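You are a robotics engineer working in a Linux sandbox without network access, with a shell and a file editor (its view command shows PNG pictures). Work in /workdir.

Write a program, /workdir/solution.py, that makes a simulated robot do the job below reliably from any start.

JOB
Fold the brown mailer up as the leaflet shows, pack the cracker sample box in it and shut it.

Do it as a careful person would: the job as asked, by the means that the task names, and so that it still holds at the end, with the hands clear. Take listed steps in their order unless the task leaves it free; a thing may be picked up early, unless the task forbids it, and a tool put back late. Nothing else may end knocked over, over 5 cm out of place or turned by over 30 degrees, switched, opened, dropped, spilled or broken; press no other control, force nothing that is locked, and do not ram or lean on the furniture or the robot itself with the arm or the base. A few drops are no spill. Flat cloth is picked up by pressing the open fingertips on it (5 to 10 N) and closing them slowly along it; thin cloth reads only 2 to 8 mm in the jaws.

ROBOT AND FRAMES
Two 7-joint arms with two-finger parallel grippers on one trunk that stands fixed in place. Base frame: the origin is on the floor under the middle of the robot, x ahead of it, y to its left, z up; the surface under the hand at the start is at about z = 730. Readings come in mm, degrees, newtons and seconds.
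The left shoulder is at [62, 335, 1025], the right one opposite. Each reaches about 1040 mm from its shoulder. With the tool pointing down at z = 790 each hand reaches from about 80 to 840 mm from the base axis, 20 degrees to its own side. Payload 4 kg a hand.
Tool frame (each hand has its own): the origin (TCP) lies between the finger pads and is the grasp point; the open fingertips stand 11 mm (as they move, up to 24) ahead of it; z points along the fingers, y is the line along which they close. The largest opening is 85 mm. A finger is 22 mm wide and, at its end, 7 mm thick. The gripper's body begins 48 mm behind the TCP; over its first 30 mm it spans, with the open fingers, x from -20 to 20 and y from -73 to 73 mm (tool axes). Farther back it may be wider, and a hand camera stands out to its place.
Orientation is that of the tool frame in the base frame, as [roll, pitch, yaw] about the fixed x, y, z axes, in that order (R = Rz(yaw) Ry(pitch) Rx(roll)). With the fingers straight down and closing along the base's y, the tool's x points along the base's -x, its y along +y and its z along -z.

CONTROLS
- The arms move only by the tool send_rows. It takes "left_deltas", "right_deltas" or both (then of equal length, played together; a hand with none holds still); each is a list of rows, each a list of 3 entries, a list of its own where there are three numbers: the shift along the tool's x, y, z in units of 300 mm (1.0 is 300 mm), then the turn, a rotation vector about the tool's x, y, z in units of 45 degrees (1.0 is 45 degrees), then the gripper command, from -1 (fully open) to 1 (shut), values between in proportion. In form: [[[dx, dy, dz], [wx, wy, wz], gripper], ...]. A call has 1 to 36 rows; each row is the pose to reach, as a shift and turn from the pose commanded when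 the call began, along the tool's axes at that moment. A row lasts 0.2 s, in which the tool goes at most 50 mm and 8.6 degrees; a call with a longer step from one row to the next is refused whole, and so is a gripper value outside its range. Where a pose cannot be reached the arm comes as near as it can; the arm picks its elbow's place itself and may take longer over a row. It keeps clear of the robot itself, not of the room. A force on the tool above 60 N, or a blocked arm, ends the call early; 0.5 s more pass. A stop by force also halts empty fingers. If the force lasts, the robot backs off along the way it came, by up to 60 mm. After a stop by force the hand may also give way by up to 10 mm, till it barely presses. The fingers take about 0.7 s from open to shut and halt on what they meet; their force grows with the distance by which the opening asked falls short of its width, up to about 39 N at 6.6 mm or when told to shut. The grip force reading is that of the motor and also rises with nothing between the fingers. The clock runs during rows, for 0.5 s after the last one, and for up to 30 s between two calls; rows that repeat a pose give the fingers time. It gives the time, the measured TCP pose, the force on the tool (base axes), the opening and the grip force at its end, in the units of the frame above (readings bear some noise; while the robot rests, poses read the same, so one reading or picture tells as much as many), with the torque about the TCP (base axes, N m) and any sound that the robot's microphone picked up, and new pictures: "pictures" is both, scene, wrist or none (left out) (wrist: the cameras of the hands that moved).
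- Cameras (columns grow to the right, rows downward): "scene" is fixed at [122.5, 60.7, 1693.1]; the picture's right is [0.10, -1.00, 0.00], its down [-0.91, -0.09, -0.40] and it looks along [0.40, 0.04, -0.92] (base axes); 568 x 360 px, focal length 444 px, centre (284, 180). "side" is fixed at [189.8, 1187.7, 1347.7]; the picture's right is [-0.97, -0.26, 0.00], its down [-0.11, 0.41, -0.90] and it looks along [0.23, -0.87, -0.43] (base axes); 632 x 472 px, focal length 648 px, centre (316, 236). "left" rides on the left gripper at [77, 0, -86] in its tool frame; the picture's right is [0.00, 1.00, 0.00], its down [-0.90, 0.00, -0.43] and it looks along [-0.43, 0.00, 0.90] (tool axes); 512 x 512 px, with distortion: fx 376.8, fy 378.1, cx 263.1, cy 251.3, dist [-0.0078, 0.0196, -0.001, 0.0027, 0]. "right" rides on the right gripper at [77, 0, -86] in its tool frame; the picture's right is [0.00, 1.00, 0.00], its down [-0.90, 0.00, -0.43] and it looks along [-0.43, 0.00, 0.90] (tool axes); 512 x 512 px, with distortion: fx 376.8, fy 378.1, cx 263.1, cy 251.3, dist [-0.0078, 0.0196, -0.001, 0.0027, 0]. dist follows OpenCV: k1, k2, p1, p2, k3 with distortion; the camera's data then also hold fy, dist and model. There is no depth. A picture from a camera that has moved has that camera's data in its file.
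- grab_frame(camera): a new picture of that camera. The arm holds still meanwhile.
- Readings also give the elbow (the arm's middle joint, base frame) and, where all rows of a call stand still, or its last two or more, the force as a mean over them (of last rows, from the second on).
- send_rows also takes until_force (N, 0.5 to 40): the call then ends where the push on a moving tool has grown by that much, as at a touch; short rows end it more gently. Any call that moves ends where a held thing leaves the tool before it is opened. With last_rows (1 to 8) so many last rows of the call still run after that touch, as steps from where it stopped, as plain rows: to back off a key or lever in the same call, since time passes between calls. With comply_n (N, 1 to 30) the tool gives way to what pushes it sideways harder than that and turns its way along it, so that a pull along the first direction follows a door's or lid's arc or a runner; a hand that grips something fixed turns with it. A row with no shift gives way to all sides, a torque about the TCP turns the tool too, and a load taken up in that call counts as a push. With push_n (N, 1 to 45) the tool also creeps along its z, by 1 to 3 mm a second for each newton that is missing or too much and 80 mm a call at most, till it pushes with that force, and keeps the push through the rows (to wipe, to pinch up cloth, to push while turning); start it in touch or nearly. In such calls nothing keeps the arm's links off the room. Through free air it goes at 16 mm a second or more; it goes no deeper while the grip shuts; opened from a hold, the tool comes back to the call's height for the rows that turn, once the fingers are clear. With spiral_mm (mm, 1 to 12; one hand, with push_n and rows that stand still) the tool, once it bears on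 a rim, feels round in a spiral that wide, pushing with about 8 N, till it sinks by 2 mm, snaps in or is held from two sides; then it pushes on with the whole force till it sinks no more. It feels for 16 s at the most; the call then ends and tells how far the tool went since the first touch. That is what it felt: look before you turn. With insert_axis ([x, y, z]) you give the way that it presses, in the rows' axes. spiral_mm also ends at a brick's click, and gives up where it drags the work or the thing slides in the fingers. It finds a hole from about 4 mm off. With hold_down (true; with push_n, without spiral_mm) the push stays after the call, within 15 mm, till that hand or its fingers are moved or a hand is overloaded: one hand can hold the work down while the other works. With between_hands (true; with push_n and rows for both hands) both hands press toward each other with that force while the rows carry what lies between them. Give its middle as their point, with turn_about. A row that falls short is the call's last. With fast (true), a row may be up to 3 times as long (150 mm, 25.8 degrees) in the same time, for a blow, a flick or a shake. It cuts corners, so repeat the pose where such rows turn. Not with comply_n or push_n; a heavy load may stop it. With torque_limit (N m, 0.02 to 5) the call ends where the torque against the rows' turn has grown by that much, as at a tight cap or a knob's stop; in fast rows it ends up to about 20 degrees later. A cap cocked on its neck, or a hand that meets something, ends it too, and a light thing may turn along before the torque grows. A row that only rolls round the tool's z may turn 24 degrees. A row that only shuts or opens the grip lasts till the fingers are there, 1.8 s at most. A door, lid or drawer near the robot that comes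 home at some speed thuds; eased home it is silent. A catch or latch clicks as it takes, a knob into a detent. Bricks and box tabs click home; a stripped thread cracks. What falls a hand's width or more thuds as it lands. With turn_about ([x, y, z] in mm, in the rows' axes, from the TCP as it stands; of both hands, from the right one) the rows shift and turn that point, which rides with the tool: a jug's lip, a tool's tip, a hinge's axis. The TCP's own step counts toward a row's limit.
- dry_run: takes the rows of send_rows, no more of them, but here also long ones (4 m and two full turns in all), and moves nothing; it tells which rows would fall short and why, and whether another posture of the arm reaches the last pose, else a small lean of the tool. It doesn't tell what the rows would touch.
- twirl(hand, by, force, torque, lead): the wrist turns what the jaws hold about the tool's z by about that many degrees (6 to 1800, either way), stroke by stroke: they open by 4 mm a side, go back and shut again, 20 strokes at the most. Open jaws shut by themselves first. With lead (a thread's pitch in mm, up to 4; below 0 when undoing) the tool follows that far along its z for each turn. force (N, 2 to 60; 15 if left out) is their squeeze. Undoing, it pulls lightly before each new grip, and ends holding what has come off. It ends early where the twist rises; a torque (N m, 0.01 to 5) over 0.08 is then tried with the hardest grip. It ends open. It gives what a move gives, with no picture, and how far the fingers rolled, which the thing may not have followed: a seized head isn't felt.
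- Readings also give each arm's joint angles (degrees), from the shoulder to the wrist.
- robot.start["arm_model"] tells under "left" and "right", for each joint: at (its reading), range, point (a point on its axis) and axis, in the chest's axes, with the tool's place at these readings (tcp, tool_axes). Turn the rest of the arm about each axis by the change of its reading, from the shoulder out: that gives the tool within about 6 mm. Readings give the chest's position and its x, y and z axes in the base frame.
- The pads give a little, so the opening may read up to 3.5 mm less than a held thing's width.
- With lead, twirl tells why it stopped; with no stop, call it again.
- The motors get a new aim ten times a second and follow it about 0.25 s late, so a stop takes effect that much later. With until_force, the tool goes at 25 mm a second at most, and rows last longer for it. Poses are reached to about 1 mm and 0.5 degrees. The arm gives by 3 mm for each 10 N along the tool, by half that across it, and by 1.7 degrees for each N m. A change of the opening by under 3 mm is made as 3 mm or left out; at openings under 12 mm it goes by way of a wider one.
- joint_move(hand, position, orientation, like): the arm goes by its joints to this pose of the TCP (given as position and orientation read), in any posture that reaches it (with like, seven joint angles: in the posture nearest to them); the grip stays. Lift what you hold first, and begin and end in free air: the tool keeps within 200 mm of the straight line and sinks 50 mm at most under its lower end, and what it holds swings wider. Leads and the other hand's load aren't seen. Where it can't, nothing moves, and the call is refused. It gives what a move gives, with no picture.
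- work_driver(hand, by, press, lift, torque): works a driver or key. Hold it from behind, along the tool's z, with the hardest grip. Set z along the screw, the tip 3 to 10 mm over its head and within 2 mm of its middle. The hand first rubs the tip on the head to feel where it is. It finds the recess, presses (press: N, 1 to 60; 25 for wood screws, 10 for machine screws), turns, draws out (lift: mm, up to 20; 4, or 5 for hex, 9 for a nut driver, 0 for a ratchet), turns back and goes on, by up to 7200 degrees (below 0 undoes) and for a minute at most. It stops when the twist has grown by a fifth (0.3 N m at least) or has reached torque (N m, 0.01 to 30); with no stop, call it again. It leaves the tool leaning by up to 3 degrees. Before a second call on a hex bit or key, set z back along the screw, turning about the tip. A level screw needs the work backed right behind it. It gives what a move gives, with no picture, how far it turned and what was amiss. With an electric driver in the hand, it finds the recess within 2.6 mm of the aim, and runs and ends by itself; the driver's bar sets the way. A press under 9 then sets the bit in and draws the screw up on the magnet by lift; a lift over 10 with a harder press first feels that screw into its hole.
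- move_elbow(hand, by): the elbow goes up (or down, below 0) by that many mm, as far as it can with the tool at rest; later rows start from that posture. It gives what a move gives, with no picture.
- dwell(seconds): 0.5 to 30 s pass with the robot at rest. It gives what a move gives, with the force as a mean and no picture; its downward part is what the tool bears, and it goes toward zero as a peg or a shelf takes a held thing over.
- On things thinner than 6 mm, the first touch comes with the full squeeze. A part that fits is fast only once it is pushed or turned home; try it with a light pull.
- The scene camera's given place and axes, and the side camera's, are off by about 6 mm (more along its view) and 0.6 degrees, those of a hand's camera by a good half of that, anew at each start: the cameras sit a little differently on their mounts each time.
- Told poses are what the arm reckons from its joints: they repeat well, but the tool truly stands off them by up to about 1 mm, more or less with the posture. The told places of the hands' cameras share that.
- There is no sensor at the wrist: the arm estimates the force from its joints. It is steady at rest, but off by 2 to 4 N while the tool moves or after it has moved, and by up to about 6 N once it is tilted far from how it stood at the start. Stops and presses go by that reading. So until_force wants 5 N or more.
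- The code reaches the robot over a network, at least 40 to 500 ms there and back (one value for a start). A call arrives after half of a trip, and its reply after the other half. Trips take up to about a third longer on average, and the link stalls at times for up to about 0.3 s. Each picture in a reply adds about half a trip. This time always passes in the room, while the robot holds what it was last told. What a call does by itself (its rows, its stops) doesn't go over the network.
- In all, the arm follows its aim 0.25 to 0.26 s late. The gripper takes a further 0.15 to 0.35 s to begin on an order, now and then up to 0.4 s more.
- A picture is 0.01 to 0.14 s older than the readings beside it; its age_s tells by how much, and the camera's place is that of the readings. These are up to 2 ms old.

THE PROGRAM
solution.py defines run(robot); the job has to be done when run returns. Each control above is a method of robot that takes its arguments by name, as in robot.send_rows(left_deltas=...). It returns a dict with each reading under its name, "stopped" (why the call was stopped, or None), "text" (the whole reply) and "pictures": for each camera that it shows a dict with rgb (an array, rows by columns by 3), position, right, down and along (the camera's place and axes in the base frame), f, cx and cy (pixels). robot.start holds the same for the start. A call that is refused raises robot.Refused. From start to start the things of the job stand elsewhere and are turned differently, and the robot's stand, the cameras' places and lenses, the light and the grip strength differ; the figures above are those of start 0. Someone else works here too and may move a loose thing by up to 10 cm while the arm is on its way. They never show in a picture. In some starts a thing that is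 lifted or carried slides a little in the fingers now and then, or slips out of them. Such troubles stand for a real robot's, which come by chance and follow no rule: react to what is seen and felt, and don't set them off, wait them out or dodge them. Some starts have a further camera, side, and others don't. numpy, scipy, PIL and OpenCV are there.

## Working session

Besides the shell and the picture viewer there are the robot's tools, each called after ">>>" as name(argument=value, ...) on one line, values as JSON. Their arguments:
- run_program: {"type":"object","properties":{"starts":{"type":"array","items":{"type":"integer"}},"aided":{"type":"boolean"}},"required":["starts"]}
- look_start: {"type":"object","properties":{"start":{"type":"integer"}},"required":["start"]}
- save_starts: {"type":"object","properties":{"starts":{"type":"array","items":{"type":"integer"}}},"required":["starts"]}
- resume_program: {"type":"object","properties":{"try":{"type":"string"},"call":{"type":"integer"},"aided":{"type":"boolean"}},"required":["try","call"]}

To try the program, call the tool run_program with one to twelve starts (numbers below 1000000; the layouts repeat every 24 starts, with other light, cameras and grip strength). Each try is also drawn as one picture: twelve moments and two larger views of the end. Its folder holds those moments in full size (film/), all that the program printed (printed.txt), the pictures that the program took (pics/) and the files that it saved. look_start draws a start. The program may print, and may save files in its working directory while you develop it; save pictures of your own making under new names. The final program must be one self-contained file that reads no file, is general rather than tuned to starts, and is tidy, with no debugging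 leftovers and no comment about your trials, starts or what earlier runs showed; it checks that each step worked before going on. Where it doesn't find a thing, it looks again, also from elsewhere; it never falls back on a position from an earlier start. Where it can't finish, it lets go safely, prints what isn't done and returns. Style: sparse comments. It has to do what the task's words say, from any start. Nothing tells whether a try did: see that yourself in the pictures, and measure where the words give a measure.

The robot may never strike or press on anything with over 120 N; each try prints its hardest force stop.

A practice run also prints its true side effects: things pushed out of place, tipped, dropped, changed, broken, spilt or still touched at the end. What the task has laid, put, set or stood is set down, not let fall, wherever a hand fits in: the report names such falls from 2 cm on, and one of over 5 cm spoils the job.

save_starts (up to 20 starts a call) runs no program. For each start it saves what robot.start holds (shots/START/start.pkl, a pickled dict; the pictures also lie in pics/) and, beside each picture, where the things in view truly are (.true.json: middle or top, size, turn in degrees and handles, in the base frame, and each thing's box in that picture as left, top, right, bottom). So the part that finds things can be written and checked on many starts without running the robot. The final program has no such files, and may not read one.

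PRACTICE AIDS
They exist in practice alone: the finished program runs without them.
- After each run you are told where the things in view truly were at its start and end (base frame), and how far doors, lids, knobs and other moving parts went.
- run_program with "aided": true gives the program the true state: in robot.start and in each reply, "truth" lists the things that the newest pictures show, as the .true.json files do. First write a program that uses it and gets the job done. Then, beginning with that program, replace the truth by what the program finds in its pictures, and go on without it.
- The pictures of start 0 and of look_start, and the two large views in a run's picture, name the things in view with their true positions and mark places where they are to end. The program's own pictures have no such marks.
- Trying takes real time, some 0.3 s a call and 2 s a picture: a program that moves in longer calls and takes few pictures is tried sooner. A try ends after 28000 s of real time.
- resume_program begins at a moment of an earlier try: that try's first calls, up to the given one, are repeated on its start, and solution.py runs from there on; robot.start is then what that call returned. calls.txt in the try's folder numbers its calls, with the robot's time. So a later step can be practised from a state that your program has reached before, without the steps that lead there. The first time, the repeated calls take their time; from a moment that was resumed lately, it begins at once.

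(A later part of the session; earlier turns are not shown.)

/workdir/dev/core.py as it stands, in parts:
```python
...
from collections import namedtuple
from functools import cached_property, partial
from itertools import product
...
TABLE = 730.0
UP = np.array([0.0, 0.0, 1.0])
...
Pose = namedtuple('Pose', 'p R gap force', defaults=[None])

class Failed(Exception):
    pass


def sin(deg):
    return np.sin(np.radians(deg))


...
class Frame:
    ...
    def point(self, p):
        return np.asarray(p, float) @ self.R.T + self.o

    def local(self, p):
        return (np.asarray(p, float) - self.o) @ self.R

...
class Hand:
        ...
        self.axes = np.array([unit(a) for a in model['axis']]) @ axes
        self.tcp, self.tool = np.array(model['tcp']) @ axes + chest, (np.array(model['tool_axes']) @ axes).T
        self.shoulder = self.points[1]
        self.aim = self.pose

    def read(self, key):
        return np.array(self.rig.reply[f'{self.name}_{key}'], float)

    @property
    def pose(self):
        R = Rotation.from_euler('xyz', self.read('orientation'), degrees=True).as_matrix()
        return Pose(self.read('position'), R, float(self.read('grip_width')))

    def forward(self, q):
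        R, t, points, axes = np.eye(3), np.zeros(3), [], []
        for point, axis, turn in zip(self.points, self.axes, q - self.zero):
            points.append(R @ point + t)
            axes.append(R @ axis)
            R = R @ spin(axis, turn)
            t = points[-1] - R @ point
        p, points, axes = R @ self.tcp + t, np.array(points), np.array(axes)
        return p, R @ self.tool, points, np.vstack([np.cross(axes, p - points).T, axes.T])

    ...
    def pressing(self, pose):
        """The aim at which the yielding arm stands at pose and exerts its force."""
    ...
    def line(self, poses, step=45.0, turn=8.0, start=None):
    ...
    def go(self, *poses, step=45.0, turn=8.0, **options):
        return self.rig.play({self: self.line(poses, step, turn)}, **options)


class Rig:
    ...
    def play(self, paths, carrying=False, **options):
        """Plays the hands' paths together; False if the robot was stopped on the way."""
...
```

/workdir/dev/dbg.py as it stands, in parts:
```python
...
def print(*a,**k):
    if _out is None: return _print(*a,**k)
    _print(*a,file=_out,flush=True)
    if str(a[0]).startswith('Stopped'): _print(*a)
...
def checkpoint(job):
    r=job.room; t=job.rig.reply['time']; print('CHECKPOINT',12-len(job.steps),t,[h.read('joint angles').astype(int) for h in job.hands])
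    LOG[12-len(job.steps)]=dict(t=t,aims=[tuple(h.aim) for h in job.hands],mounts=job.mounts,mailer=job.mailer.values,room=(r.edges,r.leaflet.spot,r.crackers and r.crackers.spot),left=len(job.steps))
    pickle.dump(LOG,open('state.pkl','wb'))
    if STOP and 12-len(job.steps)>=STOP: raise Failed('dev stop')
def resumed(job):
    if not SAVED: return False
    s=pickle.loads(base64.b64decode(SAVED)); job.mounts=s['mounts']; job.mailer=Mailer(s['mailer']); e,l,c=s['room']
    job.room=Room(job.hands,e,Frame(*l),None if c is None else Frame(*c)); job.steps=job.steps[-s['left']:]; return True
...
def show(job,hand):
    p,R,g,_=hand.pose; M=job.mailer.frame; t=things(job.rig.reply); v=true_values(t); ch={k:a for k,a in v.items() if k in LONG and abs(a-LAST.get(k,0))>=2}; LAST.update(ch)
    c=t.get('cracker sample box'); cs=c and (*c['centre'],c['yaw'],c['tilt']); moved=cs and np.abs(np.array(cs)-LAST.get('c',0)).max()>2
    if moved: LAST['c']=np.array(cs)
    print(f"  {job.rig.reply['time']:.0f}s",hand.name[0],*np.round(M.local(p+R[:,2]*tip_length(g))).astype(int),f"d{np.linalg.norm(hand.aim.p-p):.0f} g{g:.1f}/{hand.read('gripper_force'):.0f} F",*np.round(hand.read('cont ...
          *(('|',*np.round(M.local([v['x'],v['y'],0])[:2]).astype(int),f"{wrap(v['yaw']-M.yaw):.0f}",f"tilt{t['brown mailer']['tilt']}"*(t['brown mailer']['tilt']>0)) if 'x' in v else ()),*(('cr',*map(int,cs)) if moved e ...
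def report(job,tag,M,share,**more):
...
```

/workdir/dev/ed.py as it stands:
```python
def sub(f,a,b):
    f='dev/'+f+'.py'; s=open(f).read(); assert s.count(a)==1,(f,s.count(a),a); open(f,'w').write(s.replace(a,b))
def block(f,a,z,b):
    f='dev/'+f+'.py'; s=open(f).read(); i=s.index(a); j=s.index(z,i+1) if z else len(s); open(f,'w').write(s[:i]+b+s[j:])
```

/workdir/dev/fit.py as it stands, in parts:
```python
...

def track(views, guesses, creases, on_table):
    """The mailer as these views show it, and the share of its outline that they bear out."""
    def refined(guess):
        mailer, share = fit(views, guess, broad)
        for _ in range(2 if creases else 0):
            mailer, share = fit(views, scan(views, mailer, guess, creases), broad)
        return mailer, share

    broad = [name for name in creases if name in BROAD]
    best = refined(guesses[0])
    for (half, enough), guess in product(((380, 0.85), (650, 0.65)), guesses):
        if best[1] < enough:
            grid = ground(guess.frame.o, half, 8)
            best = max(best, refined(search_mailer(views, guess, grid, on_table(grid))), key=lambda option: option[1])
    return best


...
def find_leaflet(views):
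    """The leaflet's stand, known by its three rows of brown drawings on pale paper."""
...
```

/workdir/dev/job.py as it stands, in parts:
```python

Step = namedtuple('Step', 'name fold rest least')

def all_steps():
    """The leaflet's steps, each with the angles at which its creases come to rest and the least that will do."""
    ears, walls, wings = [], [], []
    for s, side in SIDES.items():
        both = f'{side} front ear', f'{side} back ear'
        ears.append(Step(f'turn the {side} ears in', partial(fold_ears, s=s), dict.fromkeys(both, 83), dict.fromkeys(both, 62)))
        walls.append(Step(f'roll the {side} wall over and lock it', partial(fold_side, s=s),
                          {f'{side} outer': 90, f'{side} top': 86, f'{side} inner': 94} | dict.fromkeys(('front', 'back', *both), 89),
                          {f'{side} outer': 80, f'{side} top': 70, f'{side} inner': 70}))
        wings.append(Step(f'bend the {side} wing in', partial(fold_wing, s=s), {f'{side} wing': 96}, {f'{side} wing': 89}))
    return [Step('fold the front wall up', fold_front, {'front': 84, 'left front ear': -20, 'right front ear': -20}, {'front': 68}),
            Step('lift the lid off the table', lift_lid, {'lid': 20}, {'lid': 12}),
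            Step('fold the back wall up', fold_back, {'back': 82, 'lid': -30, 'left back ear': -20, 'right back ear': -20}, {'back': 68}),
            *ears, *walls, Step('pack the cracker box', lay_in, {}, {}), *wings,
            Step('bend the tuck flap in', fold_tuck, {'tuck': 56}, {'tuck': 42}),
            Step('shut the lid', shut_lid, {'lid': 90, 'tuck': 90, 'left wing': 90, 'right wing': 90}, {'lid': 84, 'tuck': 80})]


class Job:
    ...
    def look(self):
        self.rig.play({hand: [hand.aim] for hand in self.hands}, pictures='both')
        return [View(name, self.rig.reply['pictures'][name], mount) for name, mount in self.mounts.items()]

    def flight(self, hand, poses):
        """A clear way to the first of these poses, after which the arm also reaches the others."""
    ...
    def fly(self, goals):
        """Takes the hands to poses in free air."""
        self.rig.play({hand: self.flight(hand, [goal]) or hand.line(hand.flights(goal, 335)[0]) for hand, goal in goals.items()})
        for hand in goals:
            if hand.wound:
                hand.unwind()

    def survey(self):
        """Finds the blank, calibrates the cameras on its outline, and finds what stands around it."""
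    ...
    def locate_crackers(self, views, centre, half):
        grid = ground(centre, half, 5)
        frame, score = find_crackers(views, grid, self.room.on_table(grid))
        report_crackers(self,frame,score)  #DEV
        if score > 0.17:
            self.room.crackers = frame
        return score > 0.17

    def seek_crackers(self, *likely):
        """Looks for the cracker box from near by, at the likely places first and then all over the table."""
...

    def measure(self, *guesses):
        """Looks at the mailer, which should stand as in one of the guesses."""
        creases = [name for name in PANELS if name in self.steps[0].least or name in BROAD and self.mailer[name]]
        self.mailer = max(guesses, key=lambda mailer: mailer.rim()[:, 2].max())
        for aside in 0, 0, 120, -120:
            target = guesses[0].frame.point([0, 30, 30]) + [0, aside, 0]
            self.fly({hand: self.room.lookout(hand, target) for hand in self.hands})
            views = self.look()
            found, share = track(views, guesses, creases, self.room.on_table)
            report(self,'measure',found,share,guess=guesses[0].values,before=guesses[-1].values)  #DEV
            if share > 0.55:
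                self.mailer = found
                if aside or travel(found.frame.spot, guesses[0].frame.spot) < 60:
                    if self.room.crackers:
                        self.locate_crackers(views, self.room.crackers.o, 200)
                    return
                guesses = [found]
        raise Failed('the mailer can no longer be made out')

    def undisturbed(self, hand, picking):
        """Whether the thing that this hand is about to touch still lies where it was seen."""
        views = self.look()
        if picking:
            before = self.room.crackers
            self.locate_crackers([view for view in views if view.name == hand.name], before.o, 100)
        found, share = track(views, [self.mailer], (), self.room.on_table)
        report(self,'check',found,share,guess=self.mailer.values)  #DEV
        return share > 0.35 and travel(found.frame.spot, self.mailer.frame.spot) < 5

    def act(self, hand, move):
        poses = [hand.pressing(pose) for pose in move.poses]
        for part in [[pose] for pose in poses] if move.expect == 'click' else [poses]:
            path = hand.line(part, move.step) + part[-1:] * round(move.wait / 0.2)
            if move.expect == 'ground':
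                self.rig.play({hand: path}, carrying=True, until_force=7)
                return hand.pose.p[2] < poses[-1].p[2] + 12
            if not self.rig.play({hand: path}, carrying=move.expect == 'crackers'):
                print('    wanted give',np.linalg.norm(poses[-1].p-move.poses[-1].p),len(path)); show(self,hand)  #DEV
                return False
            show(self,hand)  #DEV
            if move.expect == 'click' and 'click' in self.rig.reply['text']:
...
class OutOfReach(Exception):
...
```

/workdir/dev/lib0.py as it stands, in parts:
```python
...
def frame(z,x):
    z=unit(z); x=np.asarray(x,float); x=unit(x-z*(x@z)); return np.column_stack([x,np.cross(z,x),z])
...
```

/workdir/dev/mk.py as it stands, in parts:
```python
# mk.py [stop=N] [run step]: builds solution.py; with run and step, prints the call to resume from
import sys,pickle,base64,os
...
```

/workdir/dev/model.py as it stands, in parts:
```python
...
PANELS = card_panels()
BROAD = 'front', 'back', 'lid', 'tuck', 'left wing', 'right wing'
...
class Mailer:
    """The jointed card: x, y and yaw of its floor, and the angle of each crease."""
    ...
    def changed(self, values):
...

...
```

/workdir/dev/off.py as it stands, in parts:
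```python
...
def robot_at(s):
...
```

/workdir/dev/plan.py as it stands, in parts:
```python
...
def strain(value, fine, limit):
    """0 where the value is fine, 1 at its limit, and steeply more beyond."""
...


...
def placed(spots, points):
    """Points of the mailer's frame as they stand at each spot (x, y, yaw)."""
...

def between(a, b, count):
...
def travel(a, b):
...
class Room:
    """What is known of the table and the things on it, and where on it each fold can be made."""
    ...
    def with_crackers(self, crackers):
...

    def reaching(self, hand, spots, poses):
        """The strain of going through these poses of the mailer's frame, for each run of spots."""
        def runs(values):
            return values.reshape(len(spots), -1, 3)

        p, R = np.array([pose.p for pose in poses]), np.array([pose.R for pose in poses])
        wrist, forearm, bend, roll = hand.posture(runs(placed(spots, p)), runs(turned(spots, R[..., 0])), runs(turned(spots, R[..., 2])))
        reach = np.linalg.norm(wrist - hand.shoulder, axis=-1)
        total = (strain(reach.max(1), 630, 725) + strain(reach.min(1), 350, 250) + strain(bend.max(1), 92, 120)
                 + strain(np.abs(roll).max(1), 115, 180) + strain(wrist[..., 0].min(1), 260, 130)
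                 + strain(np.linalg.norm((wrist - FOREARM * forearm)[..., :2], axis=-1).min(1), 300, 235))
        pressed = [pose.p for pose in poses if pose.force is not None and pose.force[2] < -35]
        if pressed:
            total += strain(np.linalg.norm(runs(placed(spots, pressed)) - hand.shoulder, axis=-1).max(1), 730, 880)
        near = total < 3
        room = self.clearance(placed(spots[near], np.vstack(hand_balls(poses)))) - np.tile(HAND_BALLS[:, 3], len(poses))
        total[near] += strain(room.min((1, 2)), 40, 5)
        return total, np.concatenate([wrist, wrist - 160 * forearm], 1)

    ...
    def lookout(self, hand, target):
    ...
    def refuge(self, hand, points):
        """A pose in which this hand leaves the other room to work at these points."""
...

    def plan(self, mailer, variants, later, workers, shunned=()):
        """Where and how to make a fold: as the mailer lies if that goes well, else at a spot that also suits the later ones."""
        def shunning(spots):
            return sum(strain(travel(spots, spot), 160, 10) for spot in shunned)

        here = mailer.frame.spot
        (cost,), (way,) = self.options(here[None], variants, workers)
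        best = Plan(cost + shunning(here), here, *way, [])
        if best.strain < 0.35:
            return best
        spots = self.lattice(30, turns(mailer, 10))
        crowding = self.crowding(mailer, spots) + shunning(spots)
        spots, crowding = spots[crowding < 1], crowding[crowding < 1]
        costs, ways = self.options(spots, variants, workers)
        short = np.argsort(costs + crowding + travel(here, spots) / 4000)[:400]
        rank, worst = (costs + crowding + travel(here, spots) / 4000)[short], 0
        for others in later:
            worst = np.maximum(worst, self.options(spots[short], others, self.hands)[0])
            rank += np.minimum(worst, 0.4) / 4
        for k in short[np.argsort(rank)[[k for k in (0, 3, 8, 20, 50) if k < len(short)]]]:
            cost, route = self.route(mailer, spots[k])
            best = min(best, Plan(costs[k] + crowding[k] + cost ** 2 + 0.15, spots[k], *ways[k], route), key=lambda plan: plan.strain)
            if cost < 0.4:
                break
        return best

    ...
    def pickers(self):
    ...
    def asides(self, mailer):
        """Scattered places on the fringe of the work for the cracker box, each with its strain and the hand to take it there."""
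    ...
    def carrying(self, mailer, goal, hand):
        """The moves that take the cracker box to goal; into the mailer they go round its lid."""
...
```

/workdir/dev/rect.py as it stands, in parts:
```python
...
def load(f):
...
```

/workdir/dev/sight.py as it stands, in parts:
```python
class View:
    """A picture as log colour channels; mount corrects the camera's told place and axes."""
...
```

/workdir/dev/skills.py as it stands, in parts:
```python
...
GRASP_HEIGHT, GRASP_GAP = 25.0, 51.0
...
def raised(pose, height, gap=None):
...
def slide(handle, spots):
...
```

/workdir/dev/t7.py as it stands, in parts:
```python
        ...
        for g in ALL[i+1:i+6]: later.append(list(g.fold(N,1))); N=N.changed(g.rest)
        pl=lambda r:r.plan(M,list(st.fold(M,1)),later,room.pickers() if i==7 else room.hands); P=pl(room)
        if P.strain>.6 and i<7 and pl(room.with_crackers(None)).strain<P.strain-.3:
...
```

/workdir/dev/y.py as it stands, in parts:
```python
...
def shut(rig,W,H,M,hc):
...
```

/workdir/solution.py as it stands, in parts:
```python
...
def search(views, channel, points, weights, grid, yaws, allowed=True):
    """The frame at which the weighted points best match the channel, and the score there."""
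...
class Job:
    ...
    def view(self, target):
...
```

```bash
cd /workdir && python3 - <<'E'
exec(open('dev/ed.py').read())
block('job','    def measure',None,'''    def measure(self, *guesses):
        """Looks at the mailer, which should stand as in one of the guesses, and gives the views."""
        creases = [name for name in PANELS if name in self.steps[0].least or name in BROAD and self.mailer[name]]
        self.mailer = max(guesses, key=lambda mailer: mailer.rim()[:, 2].max())
        for aside in 0, 0, 120, -120:
            target = guesses[0].frame.point([0, 30, 30]) + [0, aside, 0]
            self.fly({hand: self.room.lookout(hand, target) for hand in self.hands})
            views = self.look()
            found, share = track(views, guesses, creases, self.room.on_table)
            report(self,'measure',found,share,guess=guesses[0].values,before=guesses[-1].values)  #DEV
            if share > 0.55:
                self.mailer = found
                if aside or travel(found.frame.spot, guesses[0].frame.spot) < 60:
                    if self.room.crackers:
                        self.locate_crackers(views, self.room.crackers.o, 200)
                    return views
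                guesses = [found]
        raise Failed('the mailer can no longer be made out')

    def undisturbed(self, hand, picking):
        """Whether the things that this hand is about to touch still lie where they were seen."""
        views, crackers, spot = self.look(), self.room.crackers, self.mailer.frame.spot
        if picking:
            seen = self.locate_crackers([view for view in views if view.name == hand.name], crackers.o, 100)
            if not seen or travel(crackers.spot * [1, 1, 0], self.room.crackers.spot * [1, 1, 0]) > 10 or abs(sin(crackers.yaw - self.room.crackers.yaw)) > 0.2:
                return False
        found, share = track(views, [self.mailer], (), self.room.on_table, sure=0.7)
        report(self,'check',found,share,guess=self.mailer.values)  #DEV
        # The hand hides much of the mailer here, so a doubt that a clear look has not confirmed is dropped.
        if share > 0.35 and travel(found.frame.spot, spot) < 5 or share < 0.6 and any(travel(doubt, spot) < 3 for doubt in self.doubts):
            return True
        self.doubts.append(spot)
        return False

    def act(self, hand, move):
        poses = [hand.pressing(pose) for pose in move.poses]
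        for part in [[pose] for pose in poses] if move.expect == 'click' else [poses]:
            path = hand.line(part, move.step) + part[-1:] * round(move.wait / 0.2)
            if move.expect == 'ground':
                self.rig.play({hand: path}, carrying=True, until_force=7)
                show(self,hand)  #DEV
                return hand.pose.p[2] < poses[-1].p[2] + 12
            if not self.rig.play({hand: path}, carrying=move.expect == 'crackers'):
                print('    wanted give',np.linalg.norm(poses[-1].p-move.poses[-1].p),len(path)); show(self,hand)  #DEV
                return False
            show(self,hand)  #DEV
            if move.expect == 'click' and self.rig.clicks >= 2:
                break
        return {None: True, 'click': self.rig.clicks > 0, 'card': 1 < hand.pose.gap < 9, 'crackers': hand.loaded}[move.expect]

    def perform(self, moves, hands):
        """Plays moves given in the base frame: None if they were not begun, else whether they went as planned."""
        runs = {hand: [pose for move in moves if move.role == role for pose in move.poses] for role, hand in enumerate(hands)}
        for hand in self.hands:
            if not runs.get(hand):
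                self.fly({hand: self.room.refuge(hand, [hands[0].aim.p, *(pose.p for pose in runs[hands[0]])])})
        flights = {hand: self.flight(hand, poses) for hand, poses in runs.items() if poses}
        if not all(flights.values()):
            raise OutOfReach
        for move in moves:
            hand = hands[move.role]
            arrived = hand not in flights or self.rig.play({hand: flights.pop(hand)})
            if arrived and move is moves[0] and not self.undisturbed(hand, any(move.expect == 'crackers' for move in moves)):
                print('DISTURBED')  #DEV
                return None
            if not (arrived and self.act(hand, move)):
                print('ABORT at',[i for i,m in enumerate(moves) if m is move],move.expect)  #DEV
                self.let_go([hand for hand in hands if runs[hand] and hand not in flights])
                return False
        return True

    def let_go(self, hands):
        """Sets down what the hands carry, eases their grip and draws them back."""
        for hand in hands:
            if hand.loaded:
                hand.go(raised(hand.aim, TABLE + GRASP_HEIGHT - hand.aim.p[2]), step=10, carrying=True, until_force=7)
            p, R, gap, _ = hand.pose
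            eased = Pose(p + 2 * UP, R, min(gap + 20, 85))
            hand.go(eased, eased, eased)
            hand.go(eased._replace(p=p - 80 * R[:, 2]), step=20)

    def shift(self, route):
        for hand, handle, spots in route:
            stops = [self.mailer.frame.spot, *spots]
            run = np.vstack([between(a, b, int(travel(a, b) / 15) + 2) for a, b in zip(stops, stops[1:])])
            moved = self.perform(slide(handle, run), (hand,))
            self.measure(self.mailer.moved(run[-1]) if moved else self.mailer)
            if travel(self.mailer.frame.spot, run[-1]) > 30:
                return

    def fold(self, step, plan):
        went = self.perform([move._replace(poses=[self.mailer.frame.carry(pose) for pose in move.poses]) for move in plan.moves], plan.hands)
        folded = self.mailer.changed(step.rest)
        self.measure(*{True: (folded, self.mailer), False: (self.mailer, folded), None: (self.mailer,)}[went])
        return went

    def carry(self, goal, hand):
        """Takes the cracker box to goal, on the table or in the mailer."""
        went = self.perform(self.room.carrying(self.mailer, goal, hand), (hand,))
        if not self.locate_crackers(self.measure(self.mailer), goal.o, 500):
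            self.seek_crackers(goal.o, self.room.crackers.o)
        return went

    def plan(self, effort, shunned):
        mailer, variants = self.mailer, []
        for step in self.steps[:6]:
            variants.append(list(step.fold(mailer, effort)))
            mailer = mailer.changed(step.rest)
        return lambda room: room.plan(self.mailer, variants[0], variants[1:], self.steps[0].fold is lay_in, shunned)

    def cleared_the_way(self, planner, strain_now):
        """Moves the cracker box if the fold then goes much better."""
        if strain_now < 0.6 or self.room.crackers is None or planner(self.room.with_crackers(None)).strain > strain_now - 0.3:
            return False
        cost, place, hand = min(((cost + planner(self.room.with_crackers(place)).strain, place, hand)
                                 for cost, place, hand in self.room.asides(self.mailer)), key=lambda option: option[0], default=[np.inf] * 3)
        print('ASIDE',cost,cost<9 and place.spot)  #DEV
        if cost < strain_now:
            self.carry(place, hand)
        return cost < strain_now

    def done(self, step):
        if step.fold is lay_in:
            return np.all(np.abs(self.mailer.frame.local(self.room.crackers.o))[:2] < [45, 36])
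        return all(self.mailer[name] >= angle for name, angle in step.least.items()) and self.rig.clicks >= step.clicks

    def make(self, step):
        shunned, tries, self.rig.clicks = [], 0, 0
        for _ in range(16):
            if self.done(step):
                return
            if tries == 4:
                break
            planner = self.plan(min(1 + 0.15 * tries, 1.3), shunned)
            plan = planner(self.room)
            print(f'PLAN {step.name} try {tries} strain {plan.strain:.2f}',plan.spot,plan.hands[0].name,len(plan.route))  #DEV
            try:
                if step.fold is not lay_in and self.cleared_the_way(planner, plan.strain):
                    continue
                if plan.strain > 2.5:
                    break
                if plan.route:
                    self.shift(plan.route)
                else:
                    went = self.carry(self.mailer.frame, plan.hands[0]) if step.fold is lay_in else self.fold(step, plan)
                    tries += went is not None
            except OutOfReach:
                print('OUT OF REACH')  #DEV
                shunned.append(plan.spot)
        raise Failed(f'could not {step.name}')

    def work(self):
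        if not resumed(self):  #DEV
            self.survey()
        while self.steps:
            checkpoint(self)  #DEV
            self.make(self.steps[0])
            if self.steps.pop(0).fold is lay_in:
                self.room.crackers = None


def run(robot):
    job = Job(robot)
    try:
        job.work()
        print('The cracker box is packed and the mailer is shut.')
    except (Failed, robot.Refused) as reason:
        print(f'Stopped: {reason}. Not done: {", ".join(step.name for step in job.steps)}.')
        with suppress(robot.Refused):
            job.let_go([hand for hand in job.hands if hand.aim.p[2] < TABLE + 230])
    print('CPU',_t.process_time(),__import__('resource').getrusage(0).ru_maxrss>>10,'MB')  #DEV
''')
sub('job',"Step = namedtuple('Step', 'name fold rest least')","Step = namedtuple('Step', 'name fold rest least clicks', defaults=[0])")
sub('job',"{f'{side} outer': 80, f'{side} top': 70, f'{side} inner': 70}))","{f'{side} outer': 80, f'{side} top': 60, f'{side} inner': 60}, clicks=1))")
sub('core',"class Failed(Exception):\n    pass\n","class Failed(Exception):\n    pass\n\n\nclass OutOfReach(Exception):\n    pass\n")
sub('core',"from functools","from contextlib import suppress\nfrom functools")
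sub('core',"    def forward(self","""    @property
    def loaded(self):
        return self.read('gripper_force') > 5 and self.aim.gap == GRASP_GAP

    def forward(self""")
sub('fit',"def track(views, guesses, creases, on_table):","def track(views, guesses, creases, on_table, sure=0.85):")
sub('fit',"((380, 0.85), (650, 0.65))","((380, sure), (650, sure - 0.2))")
sub('plan',"def plan(self, mailer, variants, later, workers, shunned=()):","def plan(self, mailer, variants, later, packing, shunned=()):")
sub('plan',"""            return sum(strain(travel(spots, spot), 160, 10) for spot in shunned)

        here = mailer.frame.spot
""","""            return sum(strain(travel(spots, spot), 160, 10) for spot in shunned) + (self.hemming(mailer, spots) if packing else 0)

        here, workers = mailer.frame.spot, self.pickers() if packing else self.hands
""")
sub('plan',"    def reaching(self",'''    def hemming(self, mailer, spots):
        """The strain of picking the cracker box up beside the mailer at these spots."""
        rim = placed(spots, mailer.frame.local(mailer.rim(slice(None, None, 5))))
        x, y, z = np.moveaxis(np.abs(self.crackers.local(rim)), -1, 0)
        return strain(np.where(z > 70, np.hypot(x, y) - 100, np.maximum(x, y) - 55).min(-1), 25, 0)

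    def reaching(self''')
E
sed -i 's/room.pickers() if i==7 else room.hands/i==7/' dev/t7.py
export OMP_NUM_THREADS=1 OPENBLAS_NUM_THREADS=1; cat >> dev/t7.py <<'E'
print(__import__('resource').getrusage(0).ru_maxrss>>10,'MB')
E
cat > dev/t19.py <<'E'
exec(open('dev/off.py').read()); LAY=pickle.load(open('dev/layouts.pkl','rb'))
for s in range(24):
    r=robot_at(s); V=[View(n,p,np.zeros(6)) for n,p in r.start['pictures'].items()]; L,ls=find_leaflet(V); room=Room(None,np.zeros((0,4)),L,None); t=time.time()
    M,a=track(V,[Mailer({'x':550,'y':0,'yaw':0})],(),room.on_table); print(s,f'{a:.2f} {travel(M.frame.spot,np.array(LAY[s][2])):.0f} L{ls:.2f} {travel(L.spot,np.array(LAY[s][0])):.0f}',end=' | ')
E
python3 dev/t7.py 10 3 & python3 dev/t19.py; wait
```

```text
10 [485.0, 226.0, -124.0] >1[ 580 240 -124]Fl0.6 >1[580 150 0]ll0.2 Bl0.0 >1[550 150 110]el0.2 >1[610 180 -90]el0.2 sr0.2 sl0.1 pl0.0 >1[460 120 -90]wr0.2 wl0.1 >1[ 490 150 -110]tr0.2 >1[ 490 120 -160]Lr0.2 5s
3 [573.0, 223.0, 6.0] >1[520 210 6]Fr0.2 ll0.0 Bl0.0 >1[550 150 100]el0.2 >1[ 580 30 -100]el0.2 sr0.2 sl0.0 pl0.0 >1[ 550 30 -120]wr0.2 >1[610 30 -60]wl0.2 tl0.0 >1[580 30 -10]Ll0.2 6s
260 MB
0 0.70 3 L0.28 0 | 1 0.53 6 L0.38 0 | 2 0.60 4 L0.41 0 | 3 0.61 3 L0.39 0 | 4 0.47 4 L0.27 0 | 5 0.46 2 L0.31 0 | 6 0.70 2 L0.32 0 | 7 0.72 2 L0.37 0 | 8 0.66 3 L0.32 0 | 9 0.53 2 L0.36 0 | 10 0.75 2 L0.36 0 | 11 0.63 3 L0.40 0 | 12 0.53 2 L0.37 0 | 13 0.40 5 L0.34 0 | 14 0.51 1 L0.39 0 | 15 0.47 5 L0.34 0 | 16 0.65 2 L0.41 0 | 17 0.59 4 L0.32 0 | 18 0.47 4 L0.34 0 | 19 0.70 2 L0.39 0 | 20 0.65 9 L0.37 0 | 21 0.38 4 L0.37 0 | 22 0.49 3 L0.41 0 | 23 0.47 0 L0.39 0 | 
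```

```bash
cd /workdir && python3 dev/mk.py && python3 -m pyflakes solution.py 2>&1 | head; cat > dev/sum.sh <<'E'
#!/bin/bash
# one line per fold attempt
for d in runs/$1_start*; do echo "== $d $(stat -c %y $d/look01.pkl | cut -c12-16)-$(stat -c %y $d/log.txt | cut -c12-16)"; python3 - $d <<'P'
import sys,re
out=[];lo=1;err=0
for l in open(sys.argv[1]+'/log.txt'):
    if l.startswith('CHECKPOINT'): out.append('|'+l.split()[1])
    elif l.startswith('PLAN'): w=l.split(); s=float(w[w.index('strain')+1]); out.append(('>' if w[-1]!='0' else w[-2][0])+(f'{s:.1f}' if s>.5 else ''))
    elif l.startswith(('ABORT','OUT','ASIDE','DIST','Stopped','CPU','The ')): out.append(l.strip()[:60])
    elif l.startswith('MEASURE'):
        m=re.search(r'\] ([\d.]+)(?: err (\S+) (\S+) (\S+))?',l); lo=min(lo,float(m[1])); err=max(err,*(abs(float(x)) for x in m.groups()[1:])) if m[2] else err
print(' '.join(out),'minshare',lo,'maxerr',err)
P
done
E
chmod +x dev/sum.sh
```

```text
python3.13: No module named pyflakes
```

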